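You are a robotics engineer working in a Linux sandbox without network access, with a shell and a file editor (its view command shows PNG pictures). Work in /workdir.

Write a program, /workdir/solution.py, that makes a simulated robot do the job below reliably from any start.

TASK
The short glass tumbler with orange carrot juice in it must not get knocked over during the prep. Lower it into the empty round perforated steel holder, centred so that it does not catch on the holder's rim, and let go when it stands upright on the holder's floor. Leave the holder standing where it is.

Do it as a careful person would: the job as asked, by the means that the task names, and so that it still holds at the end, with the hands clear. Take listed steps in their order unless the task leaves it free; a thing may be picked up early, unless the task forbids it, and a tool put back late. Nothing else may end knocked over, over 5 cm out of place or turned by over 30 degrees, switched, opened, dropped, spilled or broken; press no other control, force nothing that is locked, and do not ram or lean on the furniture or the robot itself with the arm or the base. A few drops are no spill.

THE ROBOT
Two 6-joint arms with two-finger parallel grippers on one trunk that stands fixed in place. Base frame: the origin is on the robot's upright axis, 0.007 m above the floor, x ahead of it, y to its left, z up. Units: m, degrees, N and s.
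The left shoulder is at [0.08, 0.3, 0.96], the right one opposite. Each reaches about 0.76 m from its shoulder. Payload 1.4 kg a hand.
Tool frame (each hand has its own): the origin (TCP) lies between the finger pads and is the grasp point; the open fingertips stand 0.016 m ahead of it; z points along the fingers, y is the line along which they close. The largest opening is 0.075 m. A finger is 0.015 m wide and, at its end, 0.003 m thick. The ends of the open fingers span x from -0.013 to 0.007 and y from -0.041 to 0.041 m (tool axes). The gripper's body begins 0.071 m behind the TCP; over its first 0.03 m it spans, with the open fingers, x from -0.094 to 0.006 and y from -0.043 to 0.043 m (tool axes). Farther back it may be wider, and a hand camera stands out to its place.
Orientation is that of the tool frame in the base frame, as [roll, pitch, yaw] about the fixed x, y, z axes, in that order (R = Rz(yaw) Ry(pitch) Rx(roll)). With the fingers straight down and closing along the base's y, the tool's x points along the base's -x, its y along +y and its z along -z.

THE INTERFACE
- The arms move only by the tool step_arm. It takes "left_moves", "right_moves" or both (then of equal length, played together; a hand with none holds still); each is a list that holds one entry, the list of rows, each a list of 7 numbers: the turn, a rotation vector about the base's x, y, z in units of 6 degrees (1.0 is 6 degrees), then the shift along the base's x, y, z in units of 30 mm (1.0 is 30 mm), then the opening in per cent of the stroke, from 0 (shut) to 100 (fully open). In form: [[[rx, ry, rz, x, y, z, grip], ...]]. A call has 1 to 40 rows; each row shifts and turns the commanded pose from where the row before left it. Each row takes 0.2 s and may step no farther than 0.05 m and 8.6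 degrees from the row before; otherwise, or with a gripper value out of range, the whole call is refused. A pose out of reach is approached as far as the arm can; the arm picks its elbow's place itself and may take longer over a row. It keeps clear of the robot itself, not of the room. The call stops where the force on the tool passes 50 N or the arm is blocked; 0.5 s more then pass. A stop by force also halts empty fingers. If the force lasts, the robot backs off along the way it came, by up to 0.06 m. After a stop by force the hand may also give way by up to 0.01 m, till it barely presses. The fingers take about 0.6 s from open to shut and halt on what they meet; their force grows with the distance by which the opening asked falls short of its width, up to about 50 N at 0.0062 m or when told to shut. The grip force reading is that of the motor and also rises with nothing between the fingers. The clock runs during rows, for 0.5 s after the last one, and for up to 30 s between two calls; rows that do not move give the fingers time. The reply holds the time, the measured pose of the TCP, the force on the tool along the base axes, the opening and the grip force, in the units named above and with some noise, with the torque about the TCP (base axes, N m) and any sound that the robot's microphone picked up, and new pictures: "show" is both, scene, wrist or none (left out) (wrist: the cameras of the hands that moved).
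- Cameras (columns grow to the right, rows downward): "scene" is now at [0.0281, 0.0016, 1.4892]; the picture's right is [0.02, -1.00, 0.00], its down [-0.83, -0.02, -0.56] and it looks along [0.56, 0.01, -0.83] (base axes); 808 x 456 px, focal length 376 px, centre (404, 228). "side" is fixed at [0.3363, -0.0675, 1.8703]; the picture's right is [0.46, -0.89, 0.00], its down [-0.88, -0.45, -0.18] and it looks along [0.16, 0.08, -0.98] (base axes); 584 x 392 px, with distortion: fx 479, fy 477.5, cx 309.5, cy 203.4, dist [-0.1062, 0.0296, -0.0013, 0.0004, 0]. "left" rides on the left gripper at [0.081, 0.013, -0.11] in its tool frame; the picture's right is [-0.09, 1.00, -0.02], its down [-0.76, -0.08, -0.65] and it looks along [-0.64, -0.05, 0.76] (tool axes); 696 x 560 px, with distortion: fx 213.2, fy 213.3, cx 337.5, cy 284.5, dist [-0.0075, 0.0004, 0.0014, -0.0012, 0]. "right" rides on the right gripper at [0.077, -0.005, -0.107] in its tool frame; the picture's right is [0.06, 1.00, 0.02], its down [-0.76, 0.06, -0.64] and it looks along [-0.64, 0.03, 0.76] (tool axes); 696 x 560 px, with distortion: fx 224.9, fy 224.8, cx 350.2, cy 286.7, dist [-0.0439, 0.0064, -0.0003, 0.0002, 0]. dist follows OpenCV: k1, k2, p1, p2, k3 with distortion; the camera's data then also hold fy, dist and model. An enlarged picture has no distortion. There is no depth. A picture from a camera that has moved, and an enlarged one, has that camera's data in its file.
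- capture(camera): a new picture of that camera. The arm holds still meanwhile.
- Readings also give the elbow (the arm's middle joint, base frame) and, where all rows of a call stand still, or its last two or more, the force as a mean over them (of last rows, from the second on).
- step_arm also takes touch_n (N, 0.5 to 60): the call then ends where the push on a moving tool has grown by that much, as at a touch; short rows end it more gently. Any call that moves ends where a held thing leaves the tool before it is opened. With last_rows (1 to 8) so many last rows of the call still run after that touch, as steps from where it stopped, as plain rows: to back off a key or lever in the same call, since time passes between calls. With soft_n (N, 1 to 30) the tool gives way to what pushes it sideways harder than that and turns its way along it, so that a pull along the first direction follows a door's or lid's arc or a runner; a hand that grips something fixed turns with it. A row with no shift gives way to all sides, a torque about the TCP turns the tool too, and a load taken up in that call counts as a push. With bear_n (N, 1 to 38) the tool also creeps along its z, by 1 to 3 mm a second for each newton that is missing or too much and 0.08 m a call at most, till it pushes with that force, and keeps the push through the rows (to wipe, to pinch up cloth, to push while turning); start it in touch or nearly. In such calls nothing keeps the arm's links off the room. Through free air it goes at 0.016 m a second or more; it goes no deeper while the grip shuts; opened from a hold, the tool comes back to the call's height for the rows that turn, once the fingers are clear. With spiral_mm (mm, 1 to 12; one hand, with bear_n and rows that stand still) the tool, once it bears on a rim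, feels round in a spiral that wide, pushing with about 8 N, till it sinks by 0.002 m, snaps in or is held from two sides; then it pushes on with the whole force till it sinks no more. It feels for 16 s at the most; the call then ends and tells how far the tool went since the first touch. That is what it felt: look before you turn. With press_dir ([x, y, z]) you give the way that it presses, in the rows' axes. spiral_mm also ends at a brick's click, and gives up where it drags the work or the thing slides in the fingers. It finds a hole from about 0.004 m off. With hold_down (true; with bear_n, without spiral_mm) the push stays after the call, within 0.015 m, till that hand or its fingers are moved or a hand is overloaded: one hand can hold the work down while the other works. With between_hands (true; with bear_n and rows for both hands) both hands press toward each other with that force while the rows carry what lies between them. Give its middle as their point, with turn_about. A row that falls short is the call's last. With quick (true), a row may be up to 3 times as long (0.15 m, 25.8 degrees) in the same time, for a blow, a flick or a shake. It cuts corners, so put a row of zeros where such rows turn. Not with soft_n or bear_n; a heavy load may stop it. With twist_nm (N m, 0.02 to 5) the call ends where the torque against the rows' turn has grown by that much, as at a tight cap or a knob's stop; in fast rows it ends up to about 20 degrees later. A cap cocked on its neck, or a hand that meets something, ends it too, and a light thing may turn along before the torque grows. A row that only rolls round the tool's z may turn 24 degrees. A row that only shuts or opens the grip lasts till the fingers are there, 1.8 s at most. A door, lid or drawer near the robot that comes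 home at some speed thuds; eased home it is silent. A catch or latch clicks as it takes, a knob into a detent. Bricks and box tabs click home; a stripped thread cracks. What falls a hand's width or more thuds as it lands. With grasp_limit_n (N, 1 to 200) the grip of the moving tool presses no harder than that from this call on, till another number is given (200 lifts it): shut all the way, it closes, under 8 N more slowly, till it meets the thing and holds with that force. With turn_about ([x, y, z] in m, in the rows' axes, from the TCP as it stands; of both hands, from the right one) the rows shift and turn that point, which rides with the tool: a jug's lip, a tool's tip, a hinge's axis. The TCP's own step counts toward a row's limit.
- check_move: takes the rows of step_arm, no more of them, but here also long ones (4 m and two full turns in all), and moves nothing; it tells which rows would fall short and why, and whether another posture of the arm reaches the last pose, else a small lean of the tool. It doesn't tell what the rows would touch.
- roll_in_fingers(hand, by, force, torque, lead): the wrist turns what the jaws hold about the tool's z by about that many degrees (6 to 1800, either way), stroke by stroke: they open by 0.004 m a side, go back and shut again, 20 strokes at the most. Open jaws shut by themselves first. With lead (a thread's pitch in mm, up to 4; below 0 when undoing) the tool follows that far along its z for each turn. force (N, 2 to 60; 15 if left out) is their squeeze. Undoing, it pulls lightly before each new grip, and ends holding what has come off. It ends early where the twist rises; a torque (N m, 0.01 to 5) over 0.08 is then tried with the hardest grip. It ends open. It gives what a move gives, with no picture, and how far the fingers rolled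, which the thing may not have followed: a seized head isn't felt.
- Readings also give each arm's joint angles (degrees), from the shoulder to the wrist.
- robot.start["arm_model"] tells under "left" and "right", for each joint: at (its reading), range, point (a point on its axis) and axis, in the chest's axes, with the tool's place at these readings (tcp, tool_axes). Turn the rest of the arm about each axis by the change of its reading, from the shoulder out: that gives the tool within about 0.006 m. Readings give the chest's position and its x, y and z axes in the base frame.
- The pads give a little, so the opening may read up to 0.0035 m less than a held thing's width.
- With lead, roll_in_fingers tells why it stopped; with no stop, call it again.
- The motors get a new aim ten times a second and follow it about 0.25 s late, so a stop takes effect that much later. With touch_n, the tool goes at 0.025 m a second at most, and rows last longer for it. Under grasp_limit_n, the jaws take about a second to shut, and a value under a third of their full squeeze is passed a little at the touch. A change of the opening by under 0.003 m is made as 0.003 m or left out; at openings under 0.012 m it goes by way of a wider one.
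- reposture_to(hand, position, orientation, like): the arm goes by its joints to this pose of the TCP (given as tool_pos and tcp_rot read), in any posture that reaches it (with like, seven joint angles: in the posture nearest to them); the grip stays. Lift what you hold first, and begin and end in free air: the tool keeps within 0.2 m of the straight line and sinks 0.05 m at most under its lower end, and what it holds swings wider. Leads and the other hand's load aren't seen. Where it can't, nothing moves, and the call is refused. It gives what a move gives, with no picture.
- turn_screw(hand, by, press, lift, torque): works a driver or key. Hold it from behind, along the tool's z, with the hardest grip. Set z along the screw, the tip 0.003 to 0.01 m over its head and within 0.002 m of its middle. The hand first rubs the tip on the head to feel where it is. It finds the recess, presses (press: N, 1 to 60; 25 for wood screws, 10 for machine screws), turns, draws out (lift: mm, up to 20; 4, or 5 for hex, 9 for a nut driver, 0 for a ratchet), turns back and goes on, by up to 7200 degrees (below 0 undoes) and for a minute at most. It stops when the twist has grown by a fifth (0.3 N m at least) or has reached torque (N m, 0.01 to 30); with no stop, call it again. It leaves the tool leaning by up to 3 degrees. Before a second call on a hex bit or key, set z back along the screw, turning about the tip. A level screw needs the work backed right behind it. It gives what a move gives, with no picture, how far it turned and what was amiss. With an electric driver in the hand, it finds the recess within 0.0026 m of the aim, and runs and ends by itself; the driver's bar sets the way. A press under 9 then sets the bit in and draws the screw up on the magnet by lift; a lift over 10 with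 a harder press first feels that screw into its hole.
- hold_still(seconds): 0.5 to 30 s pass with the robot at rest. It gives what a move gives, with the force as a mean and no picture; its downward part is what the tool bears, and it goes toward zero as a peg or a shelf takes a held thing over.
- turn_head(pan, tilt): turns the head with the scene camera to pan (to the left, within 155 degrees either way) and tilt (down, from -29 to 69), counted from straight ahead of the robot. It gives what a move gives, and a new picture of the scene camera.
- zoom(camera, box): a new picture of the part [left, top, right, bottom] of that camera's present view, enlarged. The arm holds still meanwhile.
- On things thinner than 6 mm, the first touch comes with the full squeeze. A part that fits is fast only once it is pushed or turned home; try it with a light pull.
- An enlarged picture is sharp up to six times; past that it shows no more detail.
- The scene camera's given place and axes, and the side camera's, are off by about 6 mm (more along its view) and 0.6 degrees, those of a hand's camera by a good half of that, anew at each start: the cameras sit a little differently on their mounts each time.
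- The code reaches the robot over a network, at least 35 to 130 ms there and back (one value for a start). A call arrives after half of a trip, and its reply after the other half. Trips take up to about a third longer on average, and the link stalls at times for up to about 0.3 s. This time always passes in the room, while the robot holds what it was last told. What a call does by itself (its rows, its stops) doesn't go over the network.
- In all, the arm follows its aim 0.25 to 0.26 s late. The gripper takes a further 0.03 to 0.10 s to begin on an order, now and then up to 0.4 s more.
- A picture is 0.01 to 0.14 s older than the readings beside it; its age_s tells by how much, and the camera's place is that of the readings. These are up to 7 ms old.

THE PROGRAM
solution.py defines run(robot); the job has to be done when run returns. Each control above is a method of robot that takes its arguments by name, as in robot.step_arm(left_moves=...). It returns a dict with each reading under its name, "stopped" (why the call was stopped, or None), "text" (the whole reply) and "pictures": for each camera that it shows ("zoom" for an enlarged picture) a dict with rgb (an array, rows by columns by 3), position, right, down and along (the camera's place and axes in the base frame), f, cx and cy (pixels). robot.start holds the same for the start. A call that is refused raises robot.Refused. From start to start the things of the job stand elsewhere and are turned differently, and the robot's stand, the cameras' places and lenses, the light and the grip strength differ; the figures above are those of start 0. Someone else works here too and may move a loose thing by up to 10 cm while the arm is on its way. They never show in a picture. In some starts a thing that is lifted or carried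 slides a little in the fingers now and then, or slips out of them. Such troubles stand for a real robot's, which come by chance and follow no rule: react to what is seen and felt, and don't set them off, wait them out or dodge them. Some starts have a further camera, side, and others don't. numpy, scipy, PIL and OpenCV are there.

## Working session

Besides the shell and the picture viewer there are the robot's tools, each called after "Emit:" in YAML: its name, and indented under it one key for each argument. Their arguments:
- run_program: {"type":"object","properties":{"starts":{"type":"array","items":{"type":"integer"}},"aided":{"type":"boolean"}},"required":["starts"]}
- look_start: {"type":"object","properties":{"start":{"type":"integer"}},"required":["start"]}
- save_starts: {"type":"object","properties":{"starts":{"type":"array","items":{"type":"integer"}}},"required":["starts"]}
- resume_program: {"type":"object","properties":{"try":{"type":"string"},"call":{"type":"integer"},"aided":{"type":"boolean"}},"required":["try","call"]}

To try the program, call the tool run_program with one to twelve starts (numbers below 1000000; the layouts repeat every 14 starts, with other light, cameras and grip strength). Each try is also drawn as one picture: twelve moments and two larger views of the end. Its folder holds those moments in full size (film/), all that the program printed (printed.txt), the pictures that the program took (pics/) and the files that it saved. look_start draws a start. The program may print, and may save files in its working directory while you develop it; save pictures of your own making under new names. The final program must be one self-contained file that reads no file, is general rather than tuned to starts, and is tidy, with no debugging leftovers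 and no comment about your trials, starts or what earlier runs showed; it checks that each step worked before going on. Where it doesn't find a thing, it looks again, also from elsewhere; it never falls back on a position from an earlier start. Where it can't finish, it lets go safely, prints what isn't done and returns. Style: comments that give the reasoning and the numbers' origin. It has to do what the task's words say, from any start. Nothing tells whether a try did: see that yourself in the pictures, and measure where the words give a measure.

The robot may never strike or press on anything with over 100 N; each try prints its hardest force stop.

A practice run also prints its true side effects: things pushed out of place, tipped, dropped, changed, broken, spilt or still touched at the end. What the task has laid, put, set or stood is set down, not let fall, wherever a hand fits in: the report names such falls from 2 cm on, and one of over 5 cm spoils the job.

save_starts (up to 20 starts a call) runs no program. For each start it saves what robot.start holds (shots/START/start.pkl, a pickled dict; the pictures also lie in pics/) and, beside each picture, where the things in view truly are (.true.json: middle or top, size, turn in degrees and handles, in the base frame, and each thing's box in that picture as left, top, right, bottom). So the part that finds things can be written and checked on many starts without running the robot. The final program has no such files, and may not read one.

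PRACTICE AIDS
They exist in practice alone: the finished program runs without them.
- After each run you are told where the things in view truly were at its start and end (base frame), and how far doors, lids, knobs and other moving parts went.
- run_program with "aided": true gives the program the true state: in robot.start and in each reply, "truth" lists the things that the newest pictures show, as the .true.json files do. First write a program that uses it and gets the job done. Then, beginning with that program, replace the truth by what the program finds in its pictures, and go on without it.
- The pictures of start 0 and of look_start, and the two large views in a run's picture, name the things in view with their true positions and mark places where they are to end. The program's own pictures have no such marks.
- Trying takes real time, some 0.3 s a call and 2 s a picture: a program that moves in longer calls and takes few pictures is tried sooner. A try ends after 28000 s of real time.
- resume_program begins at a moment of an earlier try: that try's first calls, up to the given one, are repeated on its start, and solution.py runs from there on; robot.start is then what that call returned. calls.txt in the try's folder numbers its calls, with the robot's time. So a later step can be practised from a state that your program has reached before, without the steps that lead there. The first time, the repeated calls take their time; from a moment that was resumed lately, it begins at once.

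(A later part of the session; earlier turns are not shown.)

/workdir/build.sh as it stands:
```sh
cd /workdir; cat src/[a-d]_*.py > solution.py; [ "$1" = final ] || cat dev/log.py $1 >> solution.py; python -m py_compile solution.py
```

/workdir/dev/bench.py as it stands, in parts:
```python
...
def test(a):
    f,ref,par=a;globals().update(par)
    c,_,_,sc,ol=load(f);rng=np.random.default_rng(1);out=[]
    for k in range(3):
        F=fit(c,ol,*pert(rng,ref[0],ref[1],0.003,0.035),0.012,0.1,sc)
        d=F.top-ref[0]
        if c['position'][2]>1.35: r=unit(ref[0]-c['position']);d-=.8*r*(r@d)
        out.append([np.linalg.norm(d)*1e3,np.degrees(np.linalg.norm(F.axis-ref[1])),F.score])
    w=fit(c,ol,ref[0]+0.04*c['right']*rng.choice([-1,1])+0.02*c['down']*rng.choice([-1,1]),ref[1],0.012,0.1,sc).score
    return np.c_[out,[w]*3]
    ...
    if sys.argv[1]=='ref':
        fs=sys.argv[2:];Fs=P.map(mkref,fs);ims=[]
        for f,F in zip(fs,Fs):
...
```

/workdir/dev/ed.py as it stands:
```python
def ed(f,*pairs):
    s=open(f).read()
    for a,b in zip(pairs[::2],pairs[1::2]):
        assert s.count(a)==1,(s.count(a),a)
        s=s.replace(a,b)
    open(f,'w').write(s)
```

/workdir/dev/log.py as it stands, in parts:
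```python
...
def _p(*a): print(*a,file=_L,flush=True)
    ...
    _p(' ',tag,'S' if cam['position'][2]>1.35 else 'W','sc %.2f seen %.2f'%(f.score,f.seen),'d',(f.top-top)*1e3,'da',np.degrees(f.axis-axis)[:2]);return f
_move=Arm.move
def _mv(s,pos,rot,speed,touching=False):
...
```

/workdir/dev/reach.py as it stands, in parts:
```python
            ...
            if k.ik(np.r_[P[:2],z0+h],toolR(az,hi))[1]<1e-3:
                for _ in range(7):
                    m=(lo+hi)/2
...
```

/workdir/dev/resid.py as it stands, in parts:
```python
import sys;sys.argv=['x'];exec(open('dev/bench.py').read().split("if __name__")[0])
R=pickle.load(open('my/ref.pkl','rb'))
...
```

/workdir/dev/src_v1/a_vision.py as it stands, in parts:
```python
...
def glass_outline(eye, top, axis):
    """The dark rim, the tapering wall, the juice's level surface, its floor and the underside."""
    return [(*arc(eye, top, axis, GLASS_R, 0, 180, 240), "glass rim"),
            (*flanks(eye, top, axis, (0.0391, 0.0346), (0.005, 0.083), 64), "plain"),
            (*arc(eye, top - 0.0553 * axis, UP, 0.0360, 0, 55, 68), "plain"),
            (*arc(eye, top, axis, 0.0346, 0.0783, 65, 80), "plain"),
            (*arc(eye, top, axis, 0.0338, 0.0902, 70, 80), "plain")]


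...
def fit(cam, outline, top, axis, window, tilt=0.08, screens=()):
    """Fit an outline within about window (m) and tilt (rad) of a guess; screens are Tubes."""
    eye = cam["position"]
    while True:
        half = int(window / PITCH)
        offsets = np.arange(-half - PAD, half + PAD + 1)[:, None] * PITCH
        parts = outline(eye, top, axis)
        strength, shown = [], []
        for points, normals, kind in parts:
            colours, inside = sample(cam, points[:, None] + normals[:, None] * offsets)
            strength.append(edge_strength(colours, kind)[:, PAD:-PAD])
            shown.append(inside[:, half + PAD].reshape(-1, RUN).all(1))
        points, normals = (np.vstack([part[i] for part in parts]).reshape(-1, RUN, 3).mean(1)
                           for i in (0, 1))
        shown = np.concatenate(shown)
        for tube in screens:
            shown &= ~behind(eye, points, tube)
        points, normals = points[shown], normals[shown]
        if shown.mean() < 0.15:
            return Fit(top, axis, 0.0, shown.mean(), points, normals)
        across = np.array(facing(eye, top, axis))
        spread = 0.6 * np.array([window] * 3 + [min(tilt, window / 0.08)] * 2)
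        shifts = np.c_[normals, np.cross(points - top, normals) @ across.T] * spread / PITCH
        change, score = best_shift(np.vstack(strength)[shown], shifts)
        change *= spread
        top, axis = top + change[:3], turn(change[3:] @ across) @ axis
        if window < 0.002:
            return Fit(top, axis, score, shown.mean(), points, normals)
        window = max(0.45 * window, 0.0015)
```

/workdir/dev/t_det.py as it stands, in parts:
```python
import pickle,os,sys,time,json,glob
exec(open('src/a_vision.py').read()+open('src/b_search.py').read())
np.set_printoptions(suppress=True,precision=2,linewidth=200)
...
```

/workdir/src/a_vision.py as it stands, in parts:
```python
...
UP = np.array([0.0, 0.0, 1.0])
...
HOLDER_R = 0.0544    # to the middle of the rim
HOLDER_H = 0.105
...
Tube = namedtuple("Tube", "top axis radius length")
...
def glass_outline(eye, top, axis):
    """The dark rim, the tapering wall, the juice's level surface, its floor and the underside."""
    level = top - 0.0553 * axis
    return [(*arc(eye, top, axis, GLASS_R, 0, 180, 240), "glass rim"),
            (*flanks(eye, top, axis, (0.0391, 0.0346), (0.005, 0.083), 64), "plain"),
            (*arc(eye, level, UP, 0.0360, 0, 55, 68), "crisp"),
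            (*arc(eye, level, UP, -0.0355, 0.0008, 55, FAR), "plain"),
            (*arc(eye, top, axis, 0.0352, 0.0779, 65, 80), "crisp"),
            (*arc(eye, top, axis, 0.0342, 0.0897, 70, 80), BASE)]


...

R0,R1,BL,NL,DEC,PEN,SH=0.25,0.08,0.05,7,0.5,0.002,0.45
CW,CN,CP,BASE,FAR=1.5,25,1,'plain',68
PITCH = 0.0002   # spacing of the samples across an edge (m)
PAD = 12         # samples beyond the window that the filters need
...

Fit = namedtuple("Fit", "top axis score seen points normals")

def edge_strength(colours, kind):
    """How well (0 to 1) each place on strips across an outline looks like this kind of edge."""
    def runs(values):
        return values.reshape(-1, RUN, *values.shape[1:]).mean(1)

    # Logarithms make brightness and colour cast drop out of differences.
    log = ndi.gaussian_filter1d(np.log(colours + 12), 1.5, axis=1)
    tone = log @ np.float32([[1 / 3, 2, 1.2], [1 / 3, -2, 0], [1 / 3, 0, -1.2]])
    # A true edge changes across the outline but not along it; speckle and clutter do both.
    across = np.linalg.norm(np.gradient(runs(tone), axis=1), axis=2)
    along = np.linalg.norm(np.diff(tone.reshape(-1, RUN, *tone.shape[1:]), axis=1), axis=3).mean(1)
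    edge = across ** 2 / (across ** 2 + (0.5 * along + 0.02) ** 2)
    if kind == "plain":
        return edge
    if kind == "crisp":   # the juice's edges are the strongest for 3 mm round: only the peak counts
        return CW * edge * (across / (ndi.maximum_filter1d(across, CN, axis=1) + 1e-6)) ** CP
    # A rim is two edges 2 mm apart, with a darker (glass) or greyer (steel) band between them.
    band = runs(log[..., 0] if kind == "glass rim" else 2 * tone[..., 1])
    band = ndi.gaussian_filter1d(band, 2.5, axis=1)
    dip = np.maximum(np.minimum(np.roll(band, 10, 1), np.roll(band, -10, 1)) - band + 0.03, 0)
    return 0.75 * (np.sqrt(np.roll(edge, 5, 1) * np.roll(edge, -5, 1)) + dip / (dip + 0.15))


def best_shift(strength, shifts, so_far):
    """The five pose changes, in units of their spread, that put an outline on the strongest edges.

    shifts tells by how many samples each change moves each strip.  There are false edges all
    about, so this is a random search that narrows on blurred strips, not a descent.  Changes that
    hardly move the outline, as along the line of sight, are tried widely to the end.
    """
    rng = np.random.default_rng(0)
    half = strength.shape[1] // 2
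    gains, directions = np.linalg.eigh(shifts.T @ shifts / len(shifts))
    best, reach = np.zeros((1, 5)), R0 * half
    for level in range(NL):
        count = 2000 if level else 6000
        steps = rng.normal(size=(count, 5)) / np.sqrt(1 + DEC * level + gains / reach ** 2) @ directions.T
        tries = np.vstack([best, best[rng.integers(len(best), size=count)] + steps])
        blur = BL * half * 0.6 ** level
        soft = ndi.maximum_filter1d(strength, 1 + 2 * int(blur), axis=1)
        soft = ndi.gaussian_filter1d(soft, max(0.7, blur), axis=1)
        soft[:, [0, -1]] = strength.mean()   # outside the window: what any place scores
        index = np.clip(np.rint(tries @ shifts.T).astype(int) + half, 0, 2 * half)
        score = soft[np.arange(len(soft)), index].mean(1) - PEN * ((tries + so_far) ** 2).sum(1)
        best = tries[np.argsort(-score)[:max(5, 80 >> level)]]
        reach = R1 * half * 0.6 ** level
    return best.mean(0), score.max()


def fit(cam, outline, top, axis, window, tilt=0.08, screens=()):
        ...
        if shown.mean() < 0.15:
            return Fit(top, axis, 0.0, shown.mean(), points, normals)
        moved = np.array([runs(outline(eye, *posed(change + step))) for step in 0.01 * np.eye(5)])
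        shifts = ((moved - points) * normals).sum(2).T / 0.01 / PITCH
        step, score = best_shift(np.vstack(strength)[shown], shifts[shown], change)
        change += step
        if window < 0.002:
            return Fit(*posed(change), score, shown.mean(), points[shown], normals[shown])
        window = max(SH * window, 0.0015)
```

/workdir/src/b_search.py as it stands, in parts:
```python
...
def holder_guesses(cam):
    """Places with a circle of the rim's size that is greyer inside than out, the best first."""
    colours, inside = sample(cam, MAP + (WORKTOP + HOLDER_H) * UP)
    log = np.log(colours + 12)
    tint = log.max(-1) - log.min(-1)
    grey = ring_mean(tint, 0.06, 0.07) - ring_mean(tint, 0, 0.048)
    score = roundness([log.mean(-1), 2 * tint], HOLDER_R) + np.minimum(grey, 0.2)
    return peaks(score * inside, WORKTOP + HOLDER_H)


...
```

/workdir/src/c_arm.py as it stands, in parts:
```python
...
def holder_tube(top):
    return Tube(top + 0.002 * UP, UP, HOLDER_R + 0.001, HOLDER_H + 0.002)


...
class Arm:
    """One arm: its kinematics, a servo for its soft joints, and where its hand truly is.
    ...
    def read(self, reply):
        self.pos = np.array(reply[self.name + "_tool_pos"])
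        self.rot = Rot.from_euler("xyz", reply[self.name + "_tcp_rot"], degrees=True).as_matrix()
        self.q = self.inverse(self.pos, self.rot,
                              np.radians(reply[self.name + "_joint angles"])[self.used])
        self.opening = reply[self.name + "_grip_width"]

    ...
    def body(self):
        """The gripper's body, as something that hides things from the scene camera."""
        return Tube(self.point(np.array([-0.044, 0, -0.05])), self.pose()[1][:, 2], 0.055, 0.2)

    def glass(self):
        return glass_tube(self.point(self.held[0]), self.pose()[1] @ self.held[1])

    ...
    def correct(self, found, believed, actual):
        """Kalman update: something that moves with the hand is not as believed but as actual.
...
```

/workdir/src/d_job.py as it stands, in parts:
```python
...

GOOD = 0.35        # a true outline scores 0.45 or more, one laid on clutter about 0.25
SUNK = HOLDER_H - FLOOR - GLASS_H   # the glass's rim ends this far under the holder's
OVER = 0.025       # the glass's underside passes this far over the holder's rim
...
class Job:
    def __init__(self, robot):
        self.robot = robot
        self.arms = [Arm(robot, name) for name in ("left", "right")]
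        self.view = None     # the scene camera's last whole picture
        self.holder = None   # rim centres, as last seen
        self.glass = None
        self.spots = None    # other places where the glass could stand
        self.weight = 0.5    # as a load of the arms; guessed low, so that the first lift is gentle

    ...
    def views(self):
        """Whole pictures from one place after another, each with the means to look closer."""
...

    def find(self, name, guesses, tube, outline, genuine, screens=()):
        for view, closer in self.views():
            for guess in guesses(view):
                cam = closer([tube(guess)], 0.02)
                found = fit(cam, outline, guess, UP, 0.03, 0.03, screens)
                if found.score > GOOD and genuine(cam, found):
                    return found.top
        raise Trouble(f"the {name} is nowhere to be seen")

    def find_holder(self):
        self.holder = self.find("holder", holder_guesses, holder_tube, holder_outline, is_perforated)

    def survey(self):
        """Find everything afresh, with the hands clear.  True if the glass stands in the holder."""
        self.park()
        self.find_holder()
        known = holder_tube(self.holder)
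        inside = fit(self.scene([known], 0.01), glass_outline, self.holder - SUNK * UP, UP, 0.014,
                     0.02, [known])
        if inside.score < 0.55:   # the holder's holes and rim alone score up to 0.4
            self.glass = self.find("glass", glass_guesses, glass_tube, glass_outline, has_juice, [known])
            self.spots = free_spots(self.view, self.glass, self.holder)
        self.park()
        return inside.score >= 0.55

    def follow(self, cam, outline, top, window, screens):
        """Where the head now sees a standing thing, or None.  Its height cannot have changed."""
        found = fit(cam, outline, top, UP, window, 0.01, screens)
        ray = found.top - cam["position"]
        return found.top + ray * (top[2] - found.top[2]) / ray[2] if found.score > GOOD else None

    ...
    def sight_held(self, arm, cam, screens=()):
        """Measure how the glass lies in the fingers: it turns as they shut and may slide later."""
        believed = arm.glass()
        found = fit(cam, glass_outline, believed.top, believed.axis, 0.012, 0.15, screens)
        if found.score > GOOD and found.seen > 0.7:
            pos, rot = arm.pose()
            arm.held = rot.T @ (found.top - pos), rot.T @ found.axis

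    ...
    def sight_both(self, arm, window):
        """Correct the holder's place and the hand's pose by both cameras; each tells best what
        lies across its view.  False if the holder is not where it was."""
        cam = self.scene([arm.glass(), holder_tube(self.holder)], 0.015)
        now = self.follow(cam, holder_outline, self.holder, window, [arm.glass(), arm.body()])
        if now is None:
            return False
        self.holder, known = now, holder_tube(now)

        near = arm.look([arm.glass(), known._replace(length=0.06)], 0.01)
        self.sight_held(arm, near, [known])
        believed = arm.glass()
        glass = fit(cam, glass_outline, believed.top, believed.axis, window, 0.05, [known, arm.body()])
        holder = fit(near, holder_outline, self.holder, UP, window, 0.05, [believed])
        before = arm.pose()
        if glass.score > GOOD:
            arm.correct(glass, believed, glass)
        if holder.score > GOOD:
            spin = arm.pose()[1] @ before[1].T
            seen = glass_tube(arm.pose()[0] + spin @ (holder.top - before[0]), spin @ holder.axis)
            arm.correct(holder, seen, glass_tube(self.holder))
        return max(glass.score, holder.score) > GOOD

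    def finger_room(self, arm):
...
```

View /workdir/my/p.png

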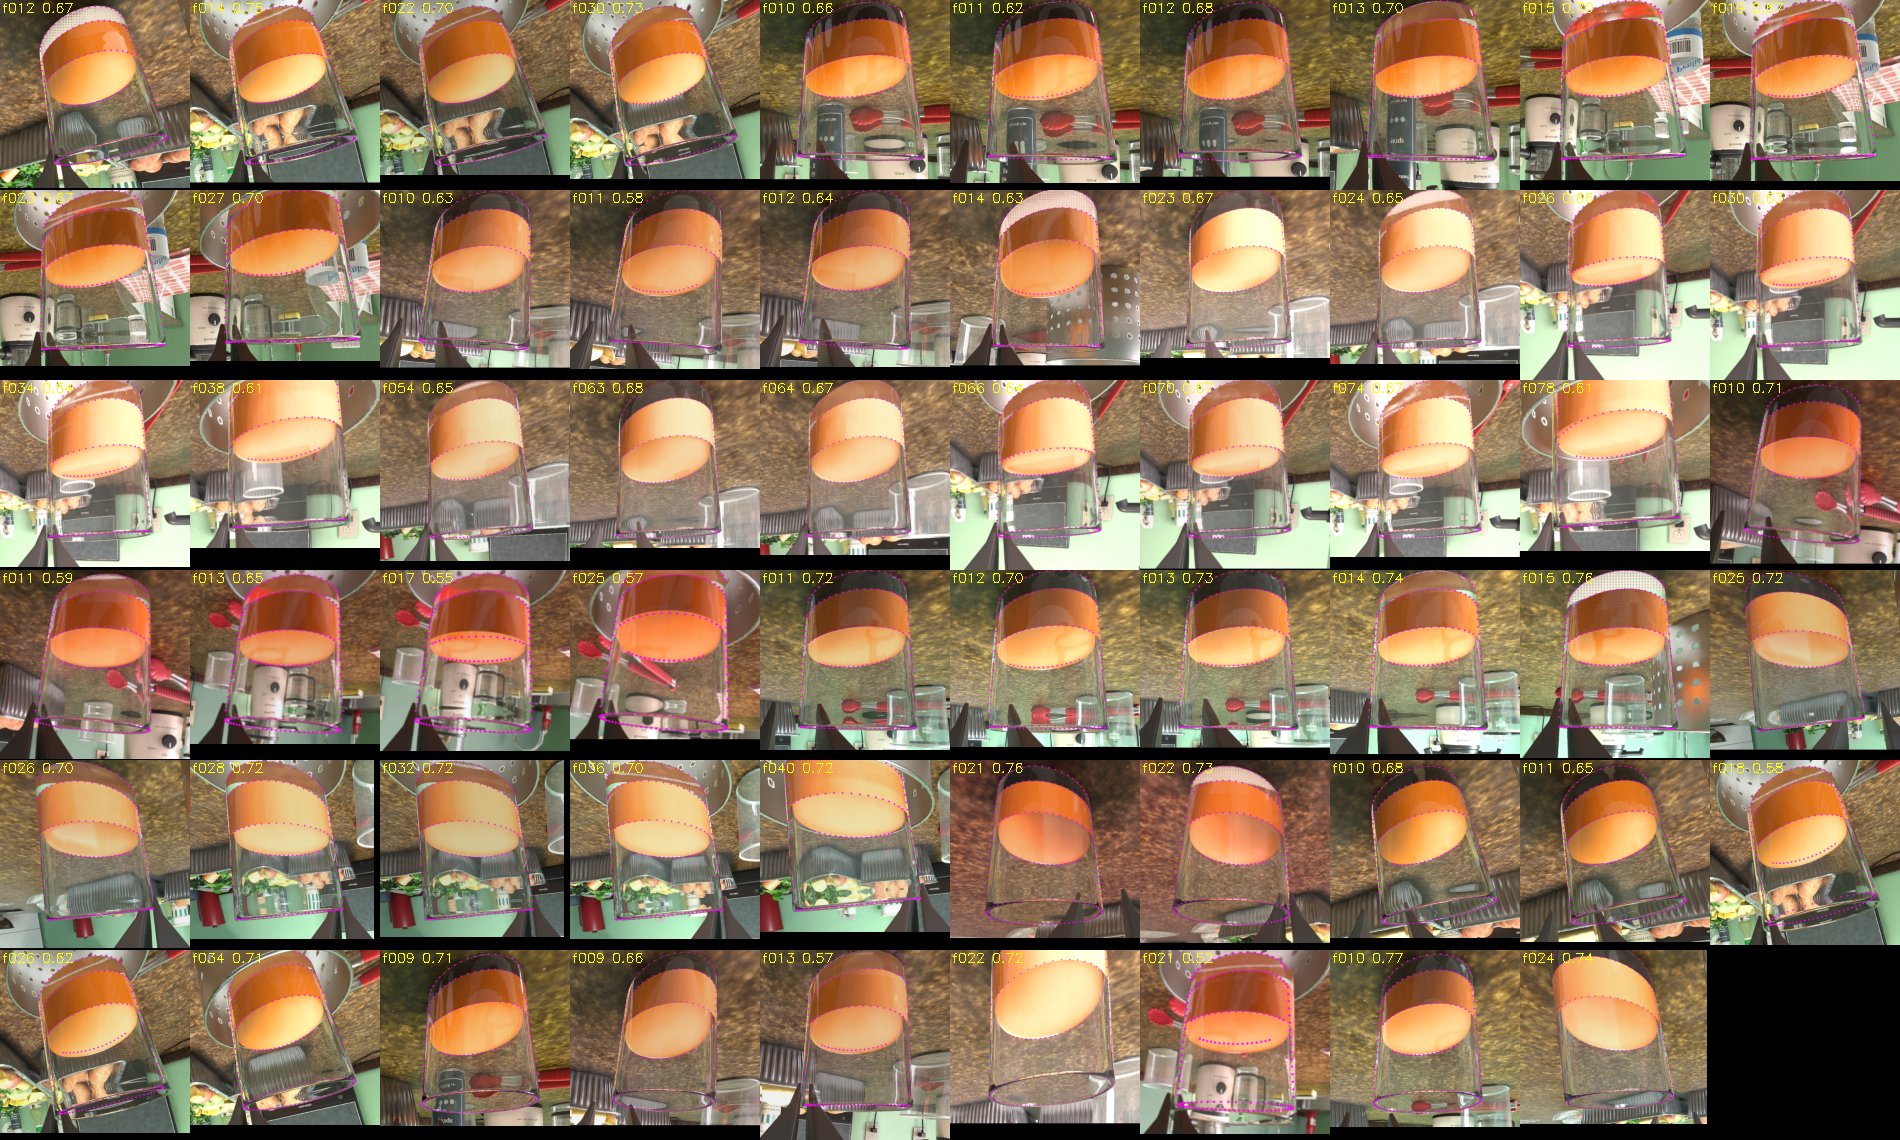

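```bash
cd /workdir && python - <<'E'
exec(open('dev/ed.py').read())
ed('dev/bench.py',"f,ref,par=a;globals().update(par)","f,ref,par=a;exec(open(par.get('SRC','src/a_vision.py')).read(),globals());globals().update(par)",
"    return best\n","    return tuple(best)\n","Fs=P.map(mkref,fs)","Fs=[Fit(*x) for x in P.map(mkref,fs)]")
E
cp my/ref.pkl my/ref_graze.pkl; rm my/ref.pkl
python dev/bench.py ref $(ls runs/012_start{12,7,6}/f0[1-4]*sight_both_holder.pkl) $(ls runs/012_start{12,7,6}/f0[1-4]*sight_both_glass.pkl); python dev/bench.py "" "SRC='dev/a_vision_v2.py'"; cat dev/t_fing.py | head -20
```

```text
 pos50/90 [0.25 0.89] ang [0.18 0.66] bad 0.02 good5/50 [0.68 0.86] wrong50/95/max [0.13 0.4  0.43]
SRC='dev/a_vision_v2.py' pos50/90 [0.36 1.99] ang [0.34 1.64] bad 0.07 good5/50 [0.67 0.82] wrong50/95/max [0.14 0.41 0.48]
import pickle,os,sys,time
exec(open('src/a_vision.py').read())
np.set_printoptions(suppress=True,precision=1,linewidth=200)
D=[]
for s in sorted(map(int,os.listdir('shots'))):
    r=pickle.load(open(f'shots/{s}/start.pkl','rb'))
    for h in('left','right'):
        D.append((s,h,r['pictures'][h],np.array(r[h+'_tool_pos']),Rot.from_euler('xyz',r[h+'_tcp_rot'],degrees=True).as_matrix(),r[h+'_grip_width']))
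res=[];prof=[];ims=[]
for s,h,c,p,R,w in D:
    ol=lambda e,t,a:finger_outline(e,t,R,w)
    f=fit(c,ol,p,R[:,2],0.016,0)
    res.append([*(R.T@(f.top-p)*1e3),f.score*100])
    offs=np.arange(-25,26)[:,None]*PITCH;pr=[]
    im=c['rgb'][:,:,::-1].copy()
    for i,(P,m,k) in enumerate(ol(c['position'],f.top,0)):
        y=R[:,1]*(1 if i<2 else -1)
        pr.append(edge_strength(sample(c,P[:,None]+y*offs)[0],k))
        for u,v in project(c,P[::4]): cv2.circle(im,(int(u*16),int(v*16)),10,(255,0,255),-1,cv2.LINE_AA,4)
    prof.append(pr)
```

View /workdir/my/p.png

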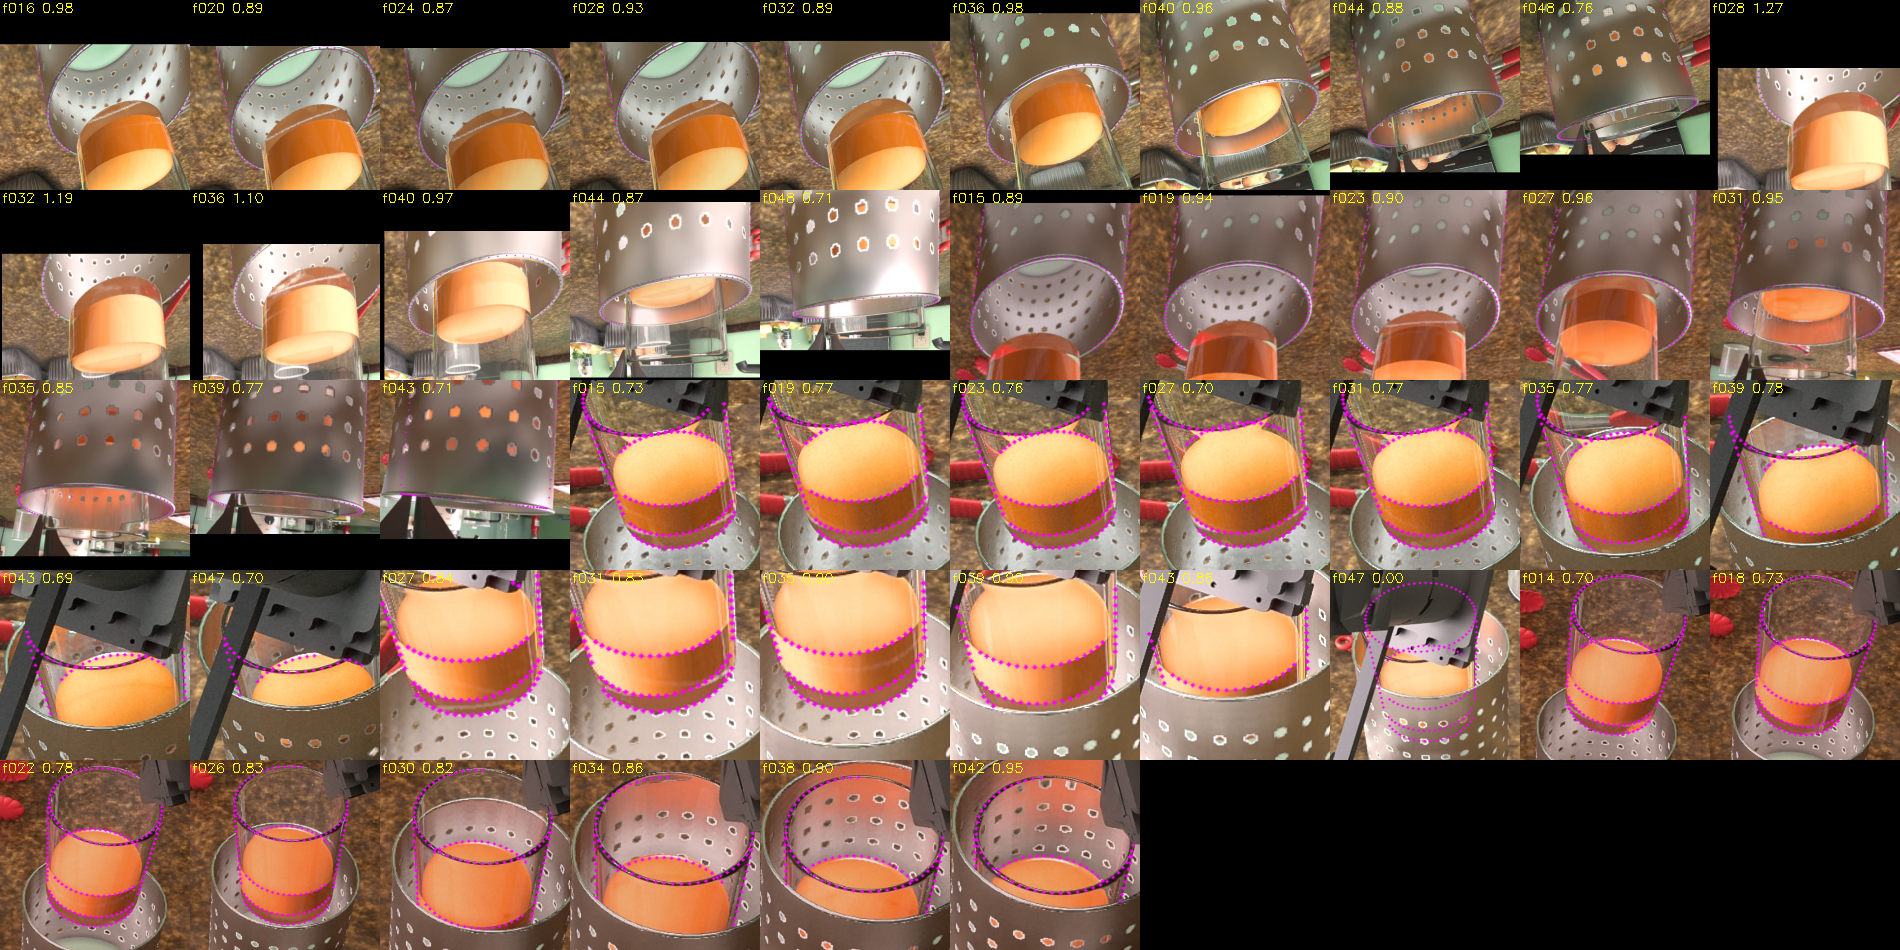

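```bash
cd /workdir && python - <<'E'
exec(open('dev/ed.py').read())
ed('src/a_vision.py',
"R0,R1,BL,NL,DEC,PEN,SH=0.25,0.08,0.05,7,0.5,0.002,0.45\nCW,CN,CP,BASE,FAR=1.5,25,1,'plain',68\n","",
"55, FAR)","55, 68)","80), BASE)",'80), "plain")',
"CW * edge * (across / (ndi.maximum_filter1d(across, CN, axis=1) + 1e-6)) ** CP","1.5 * edge * across / (ndi.maximum_filter1d(across, 25, axis=1) + 1e-6)",
"R0 * half","0.25 * half","range(NL)","range(7)","DEC * level","level / 2","BL * half","0.05 * half","PEN *","0.002 *","R1 * half","0.08 * half","SH * window","0.45 * window",
'"""How well (0 to 1) each','"""How well (0 to 1.5) each',
"the strongest for 3 mm round: only the peak counts","so strong that only their peak may count",
'''Fit = namedtuple(''','''GOOD = 0.45      # a true outline scores from 0.55 up, one laid on clutter about 0.25

Fit = namedtuple(''',"speckle\n\nGOOD","speckle\nGOOD")
ed('src/b_search.py',"np.minimum(grey, 0.2)","np.clip(grey, 0, 0.2)")
ed('src/d_job.py',
"GOOD = 0.35        # a true outline scores 0.45 or more, one laid on clutter about 0.25\n","",
"self.weight = 0.5 ","self.weight = 0.3 ",
"""    def find(self, name, guesses, tube, outline, genuine, screens=()):
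        for view, closer in self.views():
            for guess in guesses(view):
""","""    def find(self, name, last_seen, guesses, tube, outline, genuine, screens=()):
        for view, closer in self.views():
            for guess in ([] if last_seen is None else [last_seen]) + guesses(view):
""",
"""self.find("holder", holder_guesses, holder_tube, holder_outline, is_perforated)""",
"""self.find("holder", self.holder, holder_guesses, holder_tube, holder_outline,
                                is_perforated)""",
"""self.find("glass", glass_guesses, glass_tube, glass_outline, has_juice, [known])""",
"""self.find("glass", None, glass_guesses, glass_tube, glass_outline, has_juice,
                                   [known])""",
"""UP, window,
                    screens=[holder_tube(self.holder)])""","""UP, window,
                    2.5 * window, [holder_tube(self.holder)])""",
"0.012, 0.15, screens)","0.012, 0.1, screens)",
"""        if now is None:
            return False
        self.holder, known = now, holder_tube(now)
""","""        by_head = now is not None
        self.holder = now if by_head else self.holder
        known = holder_tube(self.holder)
""",
"believed.axis, window, 0.05, [known, arm.body()])","believed.axis, window, 2.5 * window,\n                    [known, arm.body()])",
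"UP, window, 0.05, [believed])","UP, window, 2.5 * window,\n                     [believed, Tube(self.holder, UP, HOLDER_R - 0.004, HOLDER_H)])",
"        if glass.score > GOOD:\n            arm.correct(glass, believed","        if by_head and glass.score > GOOD:\n            arm.correct(glass, believed",
"        return max(glass.score, holder.score) > GOOD\n","        return holder.score > GOOD or by_head and (glass.score > GOOD or glass.seen < 0.3)\n",
"""        if inside.score < 0.55:   # the holder's holes and rim alone score up to 0.4
""","""        done = inside.score > GOOD + 0.1   # stricter, as the holder's own rim is near
        if not done:
""","return inside.score >= 0.55","return done")
ed('dev/log.py',"_move=Arm.move","""_cc=np.corrcoef
def _c2(*a): r=_cc(*a);_p('  find_ perforated %.2f'%r[0,1]);return r
np.corrcoef=_c2
_move=Arm.move""")
E
sh build.sh; python dev/t_det.py | awk '{print $1, $2, $3, "|", $0}' | sed -E 's/^([^|]*)\|[^]]*\]/\1/' | cut -c1-60 | paste - - ; python dev/t_fing.py | tail -12 | cut -c1-200
```

```text
0 0 8  0   6 [0.97 0.65 0.54]	1 0 6  0   7 [0.95 0.64 0.61]
2 0 3  0  10 [0.99 0.66 0.66]	3 0 6  0  16 [0.86 0.69 0.64]
4 0 9  0   9 [0.97 0.65 0.64]	5 0 2  0   8 [0.98 0.64 0.62]
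6 0 4  0  11 [0.87 0.69 0.64]	7 0 11  0   8 [0.96 0.7  0.66]
8 0 7  0   5 [0.9  0.65 0.63]	9 0 16  1   7 [0.94 0.89 0.66]
10 0 4  0   1 [0.93 0.69 0.57]	11 0 5  0  10 [0.99 0.81 0.77]
12 0 9  0  19 [0.84 0.67 0.64]	13 0 4  0   8 [0.97 0.68 0.65]
14 0 12  0  10 [0.97 0.7  0.7 ]	15 0 16  0  10 [1.01 0.68 0.67]
16 0 24  0  25 [0.87 0.59 0.58]	17 0 9  0  12 [0.84 0.66 0.65]
18 0 17  0  17 [0.93 0.65 0.64]	19 0 10  0   9 [0.93 0.62 0.56]
1400 0 15  0  16 [0.86 0.67 0.6 ]	1402 0 10  0   5 [1.   0.67 0.61]
1406 0 30  0  29 [0.93 0.71 0.64]	1407 0 3  0   8 [0.95 0.64 0.6 ]
1409 0 9  1   9 [0.95 0.92 0.65]	1410 0 20  0  18 [0.95 0.74 0.65]
2800 0 17  0  11 [0.95 0.69 0.67]	2801 0 12  0   6 [1.02 0.7  0.64]
2802 0 14  0  13 [0.89 0.69 0.65]	2803 0 6  0  14 [0.89 0.68 0.67]
2804 0 18  0  27 [0.84 0.62 0.59]	2805 0 5  0  11 [0.91 0.64 0.63]
2806 0 16  0  14 [0.87 0.6  0.58]	2807 0 20  0  15 [0.97 0.69 0.64]
2808 0 11  0   9 [0.97 0.68 0.67]	2809 0 10  1   7 [0.96 0.89 0.67]
2810 0 9  0   6 [0.9  0.64 0.64]	2811 0 7  0   4 [0.97 0.77 0.68]
2812 0 35  0  41 [0.8  0.65 0.62]	2813 0 13  0  12 [1.01 0.62 0.6 ]
mean [-0.  -0.1 -0.5 73.7] sd [3.5 2.2 3.4 8.9] min [-7.3 -5.8 -9.2 52.9] max [ 8.3  5.2  6.4 88.1]
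thick res [0.2 0.  0.  0.  0. ]
inner res [-0.2  0.   0.   0.   0.2]
```

Emit:
run_program:
  starts: [23,20,24,26,15,18,19,22]
  aided: true

```text
start 23: the program ran to its end; ended at 198 s after 141 calls; force stops 0; side effects: something was spilt; picture: runs/013_start23/film.png
truly, at the start (base frame, m): tumbler middle [0.628, -0.109, 0.955], turned -132.0 degrees; cutlery holder top [0.609, 0.107, 0.911], turned 14.0 degrees; steel cutlery holder middle [0.609, 0.107, 0.962], turned 14.0 degrees; tea towel middle [0.649, 0.549, 0.912], its own corners [[0.55, 0.372, 0.91], [0.554, 0.374, 0.912], [0.553, 0.381, 0.913], [0.552, 0.386, 0.915]], 26% lying open; pulp cup middle [0.796, 0.179, 0.966], turned -143.0 degrees; second prep counter cupboard door middle [0.619, -0.361, 0.514], turned to 0.0 degrees (shut 0.0, open 94.0)
truly, at the end (base frame, m): tumbler middle [0.61, 0.098, 0.959], turned -130.0 degrees; cutlery holder top [0.608, 0.108, 0.911], turned 12.0 degrees
truly, parts that move: second prep counter cupboard door turns from 0 (shut) to 94 (open) degrees: 0 at the start, 0 to 0 on the way, 0 at the end
Starting over: stopped in row 6 (left hand): the held thing left the tool; the commanded pose is now the measured one
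Done: the glass stands in the holder.
 | T g-h [  2. -10.  -3.] tilt 0 g [0.61, 0.098, 0.959] h [0.608, 0.108]

start 20: the program ran to its end; ended at 155 s after 107 calls; force stops 0; side effects: none; picture: runs/013_start20/film.png
truly, at the start (base frame, m): tumbler middle [0.658, -0.226, 0.965], turned -161.0 degrees; cutlery holder top [0.613, 0.07, 0.922], turned -116.0 degrees; measuring jug middle [0.617, -0.473, 0.992], turned -81.0 degrees; steel cutlery holder middle [0.613, 0.07, 0.972], turned -116.0 degrees; tea towel middle [0.663, 0.523, 0.922], its own corners [[0.543, 0.361, 0.92], [0.548, 0.362, 0.922], [0.547, 0.369, 0.923], [0.547, 0.374, 0.925]], 26% lying open; second prep counter cupboard door middle [0.521, -0.375, 0.524], turned to 0.0 degrees (shut 0.0, open 94.0); spinach leaf middle [0.799, -0.462, 0.998], turned -133.0 degrees
truly, at the end (base frame, m): tumbler middle [0.62, 0.074, 0.969], turned -126.0 degrees; cutlery holder top [0.614, 0.07, 0.922], turned -117.0 degrees; measuring jug middle [0.617, -0.473, 0.992], turned -81.0 degrees; tea towel middle [0.663, 0.523, 0.922], its own corners [[0.543, 0.361, 0.92], [0.548, 0.362, 0.922], [0.547, 0.369, 0.923], [0.547, 0.374, 0.925]], 26% lying open
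truly, parts that move: second prep counter cupboard door turns from 0 (shut) to 94 (open) degrees: 0 at the start, 0 to 0 on the way, 0 at the end
Done: the glass stands in the holder.
 | T g-h [ 6.  4. -3.] tilt 0 g [0.62, 0.074, 0.969] h [0.614, 0.07]

start 24: the program ran to its end; ended at 156 s after 108 calls; force stops 0; side effects: none; picture: runs/013_start24/film.png
truly, at the start (base frame, m): tumbler middle [0.611, -0.196, 0.95], turned 1.0 degrees; cutlery holder top [0.615, 0.128, 0.906], turned -84.0 degrees; red pitcher middle [0.591, -0.45, 1.032], turned -44.0 degrees; steel cutlery holder middle [0.615, 0.128, 0.957], turned -84.0 degrees; pitcher lid middle [0.574, -0.433, 1.175], turned -44.0 degrees; second prep counter cupboard door middle [0.504, -0.331, 0.509], turned to 0.0 degrees (shut 0.0, open 94.0); tea towel middle [0.706, 0.556, 0.906], its own corners [[0.575, 0.402, 0.904], [0.58, 0.403, 0.906], [0.58, 0.41, 0.908], [0.58, 0.415, 0.91]], 26% lying open; spinach leaf middle [0.776, -0.436, 0.983], turned -136.0 degrees; spinach leaf middle [0.756, -0.488, 0.986], turned -119.0 degrees; carrot chunk middle [0.784, -0.44, 0.969], turned -117.0 degrees; kale sprig middle [0.762, -0.51, 0.969], turned -84.0 degrees; olive oil bottle middle [0.78, -0.104, 1.0], turned -156.0 degrees; kale sprig middle [0.793, -0.48, 0.947], turned 59.0 degrees; apple piece middle [0.827, -0.282, 0.992], turned -105.0 degrees; kale sprig middle [0.828, -0.36, 0.978], turned -84.0 degrees; carrot chunk middle [0.814, -0.422, 0.98], turned -112.0 degrees
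truly, at the end (base frame, m): tumbler middle [0.617, 0.12, 0.954], turned 28.0 degrees; cutlery holder top [0.616, 0.126, 0.906], turned -84.0 degrees; pitcher lid middle [0.574, -0.433, 1.175], turned -44.0 degrees; red pitcher middle [0.591, -0.45, 1.032], turned -44.0 degrees
truly, parts that move: second prep counter cupboard door turns from 0 (shut) to 94 (open) degrees: 0 at the start, 0 to 0 on the way, 0 at the end
Done: the glass stands in the holder.
 | T g-h [ 1. -6. -3.] tilt 0 g [0.617, 0.12, 0.954] h [0.616, 0.126]

start 26: the program ran to its end; ended at 89 s after 65 calls; force stops 0; side effects: none; picture: runs/013_start26/film.png
truly, at the start (base frame, m): tumbler middle [0.568, 0.004, 0.96], turned 103.0 degrees; cutlery holder top [0.566, 0.124, 0.917], turned 88.0 degrees; salt lid middle [0.498, 0.332, 1.049], turned 81.0 degrees; salt canister middle [0.498, 0.332, 0.981], turned 81.0 degrees; marker pen middle [0.358, -0.763, 0.923], turned -63.0 degrees; steel cutlery holder middle [0.566, 0.124, 0.967], turned 88.0 degrees; tea towel middle [0.529, 0.69, 0.917], its own corners [[0.405, 0.53, 0.915], [0.41, 0.531, 0.917], [0.409, 0.538, 0.918], [0.41, 0.543, 0.92]], 26% lying open; spinach leaf middle [0.628, -0.35, 0.996], turned -116.0 degrees; kale sprig middle [0.635, -0.373, 0.98], turned -82.0 degrees; spinach leaf middle [0.646, -0.298, 0.992], turned -129.0 degrees; kale sprig middle [0.671, -0.369, 1.005], turned 170.0 degrees
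truly, at the end (base frame, m): tumbler middle [0.569, 0.127, 0.964], turned 111.0 degrees; cutlery holder top [0.563, 0.121, 0.917], turned 90.0 degrees; salt lid middle [0.498, 0.332, 1.049], turned 81.0 degrees; salt canister middle [0.498, 0.332, 0.981], turned 81.0 degrees; spinach leaf middle [0.628, -0.35, 0.996], turned -116.0 degrees; kale sprig middle [0.635, -0.373, 0.98], turned -82.0 degrees; marker pen middle [0.358, -0.763, 0.923], turned -63.0 degrees; tea towel middle [0.529, 0.69, 0.917], its own corners [[0.405, 0.53, 0.915], [0.41, 0.531, 0.917], [0.409, 0.538, 0.918], [0.41, 0.543, 0.92]], 26% lying open; kale sprig middle [0.671, -0.369, 1.005], turned 170.0 degrees; spinach leaf middle [0.646, -0.298, 0.992], turned -129.0 degrees; carrot chunk middle [0.654, -0.301, 0.978], turned -114.0 degrees; kale sprig middle [0.665, -0.341, 0.958], turned 61.0 degrees
Done: the glass stands in the holder.
 | T g-h [ 6.  6. -3.] tilt 0 g [0.569, 0.127, 0.964] h [0.563, 0.121]

start 15: the program ran to its end; ended at 92 s after 64 calls; force stops 0; side effects: none; picture: runs/013_start15/film.png
truly, at the start (base frame, m): tumbler middle [0.477, -0.093, 0.948], turned -172.0 degrees; cutlery holder top [0.459, 0.089, 0.904], turned 42.0 degrees; measuring jug middle [0.486, -0.366, 0.974], turned 18.0 degrees; steel cutlery holder middle [0.459, 0.089, 0.955], turned 42.0 degrees; tea towel middle [0.502, 0.544, 0.904], its own corners [[0.383, 0.38, 0.903], [0.388, 0.382, 0.904], [0.387, 0.388, 0.906], [0.387, 0.393, 0.908]], 26% lying open; tongs middle [0.657, 0.186, 0.917], turned -86.0 degrees; spinach leaf middle [0.633, -0.493, 0.984], turned -115.0 degrees; kale sprig middle [0.641, -0.515, 0.968], turned -80.0 degrees; spinach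 leaf middle [0.649, -0.439, 0.981], turned -132.0 degrees; carrot chunk middle [0.658, -0.443, 0.968], turned -112.0 degrees; kale sprig middle [0.677, -0.51, 0.993], turned 172.0 degrees; kale sprig middle [0.67, -0.482, 0.945], turned 63.0 degrees
truly, at the end (base frame, m): tumbler middle [0.459, 0.08, 0.952], turned -155.0 degrees; measuring jug middle [0.486, -0.366, 0.974], turned 18.0 degrees; tea towel middle [0.502, 0.544, 0.904], its own corners [[0.383, 0.38, 0.903], [0.388, 0.382, 0.904], [0.387, 0.388, 0.906], [0.387, 0.393, 0.908]], 26% lying open; spinach leaf middle [0.633, -0.493, 0.984], turned -115.0 degrees; spinach leaf middle [0.649, -0.439, 0.981], turned -132.0 degrees; kale sprig middle [0.641, -0.515, 0.968], turned -80.0 degrees; carrot chunk middle [0.658, -0.443, 0.968], turned -112.0 degrees; kale sprig middle [0.677, -0.51, 0.993], turned 172.0 degrees; steel cutlery holder middle [0.459, 0.089, 0.955], turned 42.0 degrees; carrot chunk middle [0.686, -0.422, 0.978], turned -107.0 degrees; kale sprig middle [0.67, -0.482, 0.945], turned 63.0 degrees; kale sprig middle [0.695, -0.36, 0.976], turned -79.0 degrees
truly, parts that move: juicer dial turns from 0 (shut) to 60 (open) degrees: 0 at the start, 0 to 0 on the way, 0 at the end
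Done: the glass stands in the holder.
 | T g-h [ 0. -9. -3.] tilt 0 g [0.459, 0.08, 0.952] h [0.459, 0.089]

start 18: the program ran to its end; ended at 106 s after 76 calls; force stops 0; side effects: none; picture: runs/013_start18/film.png
truly, at the start (base frame, m): tumbler middle [0.542, -0.007, 0.96], turned 120.0 degrees; cutlery holder top [0.532, 0.165, 0.917], turned 106.0 degrees; steel cutlery holder middle [0.532, 0.165, 0.967], turned 106.0 degrees; tea towel middle [0.503, 0.571, 0.917], its own corners [[0.388, 0.405, 0.915], [0.393, 0.407, 0.917], [0.392, 0.413, 0.918], [0.392, 0.418, 0.92]], 26% lying open; olive oil bottle middle [0.69, 0.338, 1.011], turned 32.0 degrees; green oil cap middle [0.69, 0.338, 1.1], turned 32.0 degrees; spinach leaf middle [0.653, -0.463, 0.995], turned -113.0 degrees; kale sprig middle [0.661, -0.485, 0.98], turned -79.0 degrees; spinach leaf middle [0.669, -0.41, 0.992], turned -126.0 degrees; carrot chunk middle [0.677, -0.413, 0.979], turned -111.0 degrees
truly, at the end (base frame, m): tumbler middle [0.533, 0.158, 0.964], turned 141.0 degrees; cutlery holder top [0.532, 0.166, 0.917], turned 105.0 degrees; tea towel middle [0.503, 0.571, 0.917], its own corners [[0.388, 0.405, 0.915], [0.393, 0.407, 0.917], [0.392, 0.413, 0.918], [0.392, 0.418, 0.92]], 26% lying open; spinach leaf middle [0.653, -0.463, 0.995], turned -113.0 degrees; green oil cap middle [0.69, 0.338, 1.1], turned 32.0 degrees; spinach leaf middle [0.669, -0.41, 0.992], turned -126.0 degrees; kale sprig middle [0.661, -0.485, 0.98], turned -79.0 degrees; steel cutlery holder middle [0.532, 0.166, 0.967], turned 105.0 degrees; carrot chunk middle [0.677, -0.413, 0.979], turned -111.0 degrees; kale sprig middle [0.697, -0.48, 1.005],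 turned 173.0 degrees; olive oil bottle middle [0.69, 0.338, 1.011], turned 32.0 degrees
truly, parts that move: juicer dial turns from 0 (shut) to 60 (open) degrees: 0 at the start, 0 to 0 on the way, 0 at the end
Done: the glass stands in the holder.
 | T g-h [ 1. -8. -3.] tilt 0 g [0.533, 0.158, 0.964] h [0.532, 0.166]

start 19: the program ran to its end; ended at 90 s after 66 calls; force stops 0; side effects: none; picture: runs/013_start19/film.png
truly, at the start (base frame, m): tumbler middle [0.48, -0.061, 0.959], turned -114.0 degrees; tea towel middle [0.471, 0.618, 0.916], its own corners [[0.367, 0.445, 0.914], [0.371, 0.447, 0.916], [0.37, 0.453, 0.917], [0.37, 0.458, 0.92]], 26% lying open; steel cutlery holder middle [0.499, 0.232, 0.966], turned -41.0 degrees; second prep counter cupboard door middle [0.415, -0.29, 0.519], turned to 0.0 degrees (shut 0.0, open 94.0); spinach leaf middle [0.688, -0.403, 0.995], turned -110.0 degrees; spinach leaf middle [0.701, -0.349, 0.992], turned -122.0 degrees; carrot chunk middle [0.71, -0.352, 0.978], turned -107.0 degrees; kale sprig middle [0.699, -0.425, 0.979], turned -75.0 degrees; kale sprig middle [0.725, -0.39, 0.957], turned 68.0 degrees; kale sprig middle [0.734, -0.267, 0.987], turned -70.0 degrees; carrot chunk middle [0.736, -0.329, 0.989], turned -102.0 degrees; kale sprig middle [0.744, -0.294, 0.966], turned -142.0 degrees
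truly, at the end (base frame, m): tumbler middle [0.506, 0.227, 0.963], turned -80.0 degrees; cutlery holder top [0.499, 0.232, 0.916], turned -41.0 degrees; tea towel middle [0.471, 0.618, 0.916], its own corners [[0.367, 0.445, 0.914], [0.371, 0.447, 0.916], [0.37, 0.453, 0.917], [0.37, 0.458, 0.92]], 26% lying open; steel cutlery holder middle [0.499, 0.232, 0.966], turned -41.0 degrees; spinach leaf middle [0.688, -0.403, 0.995], turned -110.0 degrees; kale sprig middle [0.699, -0.425, 0.979], turned -75.0 degrees; spinach leaf middle [0.701, -0.349, 0.992], turned -122.0 degrees
truly, parts that move: second prep counter cupboard door turns from 0 (shut) to 94 (open) degrees: 0 at the start, 0 to 0 on the way, 0 at the end; juicer dial turns from 0 (shut) to 60 (open) degrees: 0 at the start, 0 to 0 on the way, 0 at the end; top left prep counter drawer slides from 0 (shut) to 825 (open) mm: 0 at the start, 0 to 0 on the way, 0 at the end
Done: the glass stands in the holder.
 | T g-h [ 7. -5. -3.] tilt 0 g [0.506, 0.227, 0.963] h [0.499, 0.232]

start 22: the program ran to its end; ended at 93 s after 67 calls; force stops 0; side effects: none; picture: runs/013_start22/film.png
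truly, at the start (base frame, m): tumbler middle [0.426, -0.08, 0.956], turned 131.0 degrees; cutlery holder top [0.545, 0.22, 0.913], turned 9.0 degrees; salt lid middle [0.465, 0.378, 1.045], turned -88.0 degrees; salt canister middle [0.465, 0.378, 0.977], turned -88.0 degrees; tea towel middle [0.458, 0.649, 0.913], its own corners [[0.354, 0.475, 0.911], [0.359, 0.477, 0.913], [0.357, 0.484, 0.914], [0.357, 0.489, 0.916]], 26% lying open; second prep counter cupboard door middle [0.402, -0.259, 0.515], turned to 0.0 degrees (shut 0.0, open 94.0); steel cutlery holder middle [0.545, 0.22, 0.963], turned 9.0 degrees; spinach leaf middle [0.688, -0.319, 0.988], turned -121.0 degrees; spinach leaf middle [0.676, -0.373, 0.992], turned -110.0 degrees; carrot chunk middle [0.697, -0.321, 0.975], turned -107.0 degrees; kale sprig middle [0.686, -0.395, 0.976], turned -75.0 degrees; kale sprig middle [0.721, -0.237, 0.984], turned -70.0 degrees; apple piece middle [0.713, -0.159, 0.999], turned -96.0 degrees; kale sprig middle [0.712, -0.36, 0.954], turned 67.0 degrees; carrot chunk middle [0.723, -0.299, 0.986], turned -102.0 degrees; kale sprig middle [0.731, -0.264, 0.963], turned -143.0 degrees
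truly, at the end (base frame, m): tumbler middle [0.548, 0.213, 0.96], turned 166.0 degrees; cutlery holder top [0.545, 0.221, 0.913], turned 9.0 degrees; salt lid middle [0.465, 0.378, 1.045], turned -88.0 degrees; salt canister middle [0.465, 0.378, 0.977], turned -88.0 degrees; tea towel middle [0.458, 0.649, 0.913], its own corners [[0.354, 0.475, 0.911], [0.359, 0.477, 0.913], [0.357, 0.484, 0.914], [0.357, 0.489, 0.916]], 26% lying open; steel cutlery holder middle [0.545, 0.221, 0.963], turned 9.0 degrees; spinach leaf middle [0.676, -0.373, 0.992], turned -110.0 degrees; tongs middle [0.639, 0.271, 0.925], turned -74.0 degrees; kale sprig middle [0.686, -0.395, 0.976], turned -75.0 degrees
truly, parts that move: second prep counter cupboard door turns from 0 (shut) to 94 (open) degrees: 0 at the start, 0 to 0 on the way, 0 at the end; juicer dial turns from 0 (shut) to 60 (open) degrees: 0 at the start, 0 to 0 on the way, 0 at the end; juicer auger turns from 0 (shut) to 360 (open) degrees: 0 at the start, 0 to 0 on the way, 0 at the end
Done: the glass stands in the holder.
 | T g-h [ 3. -8. -3.] tilt 0 g [0.548, 0.213, 0.96] h [0.545, 0.221]
```

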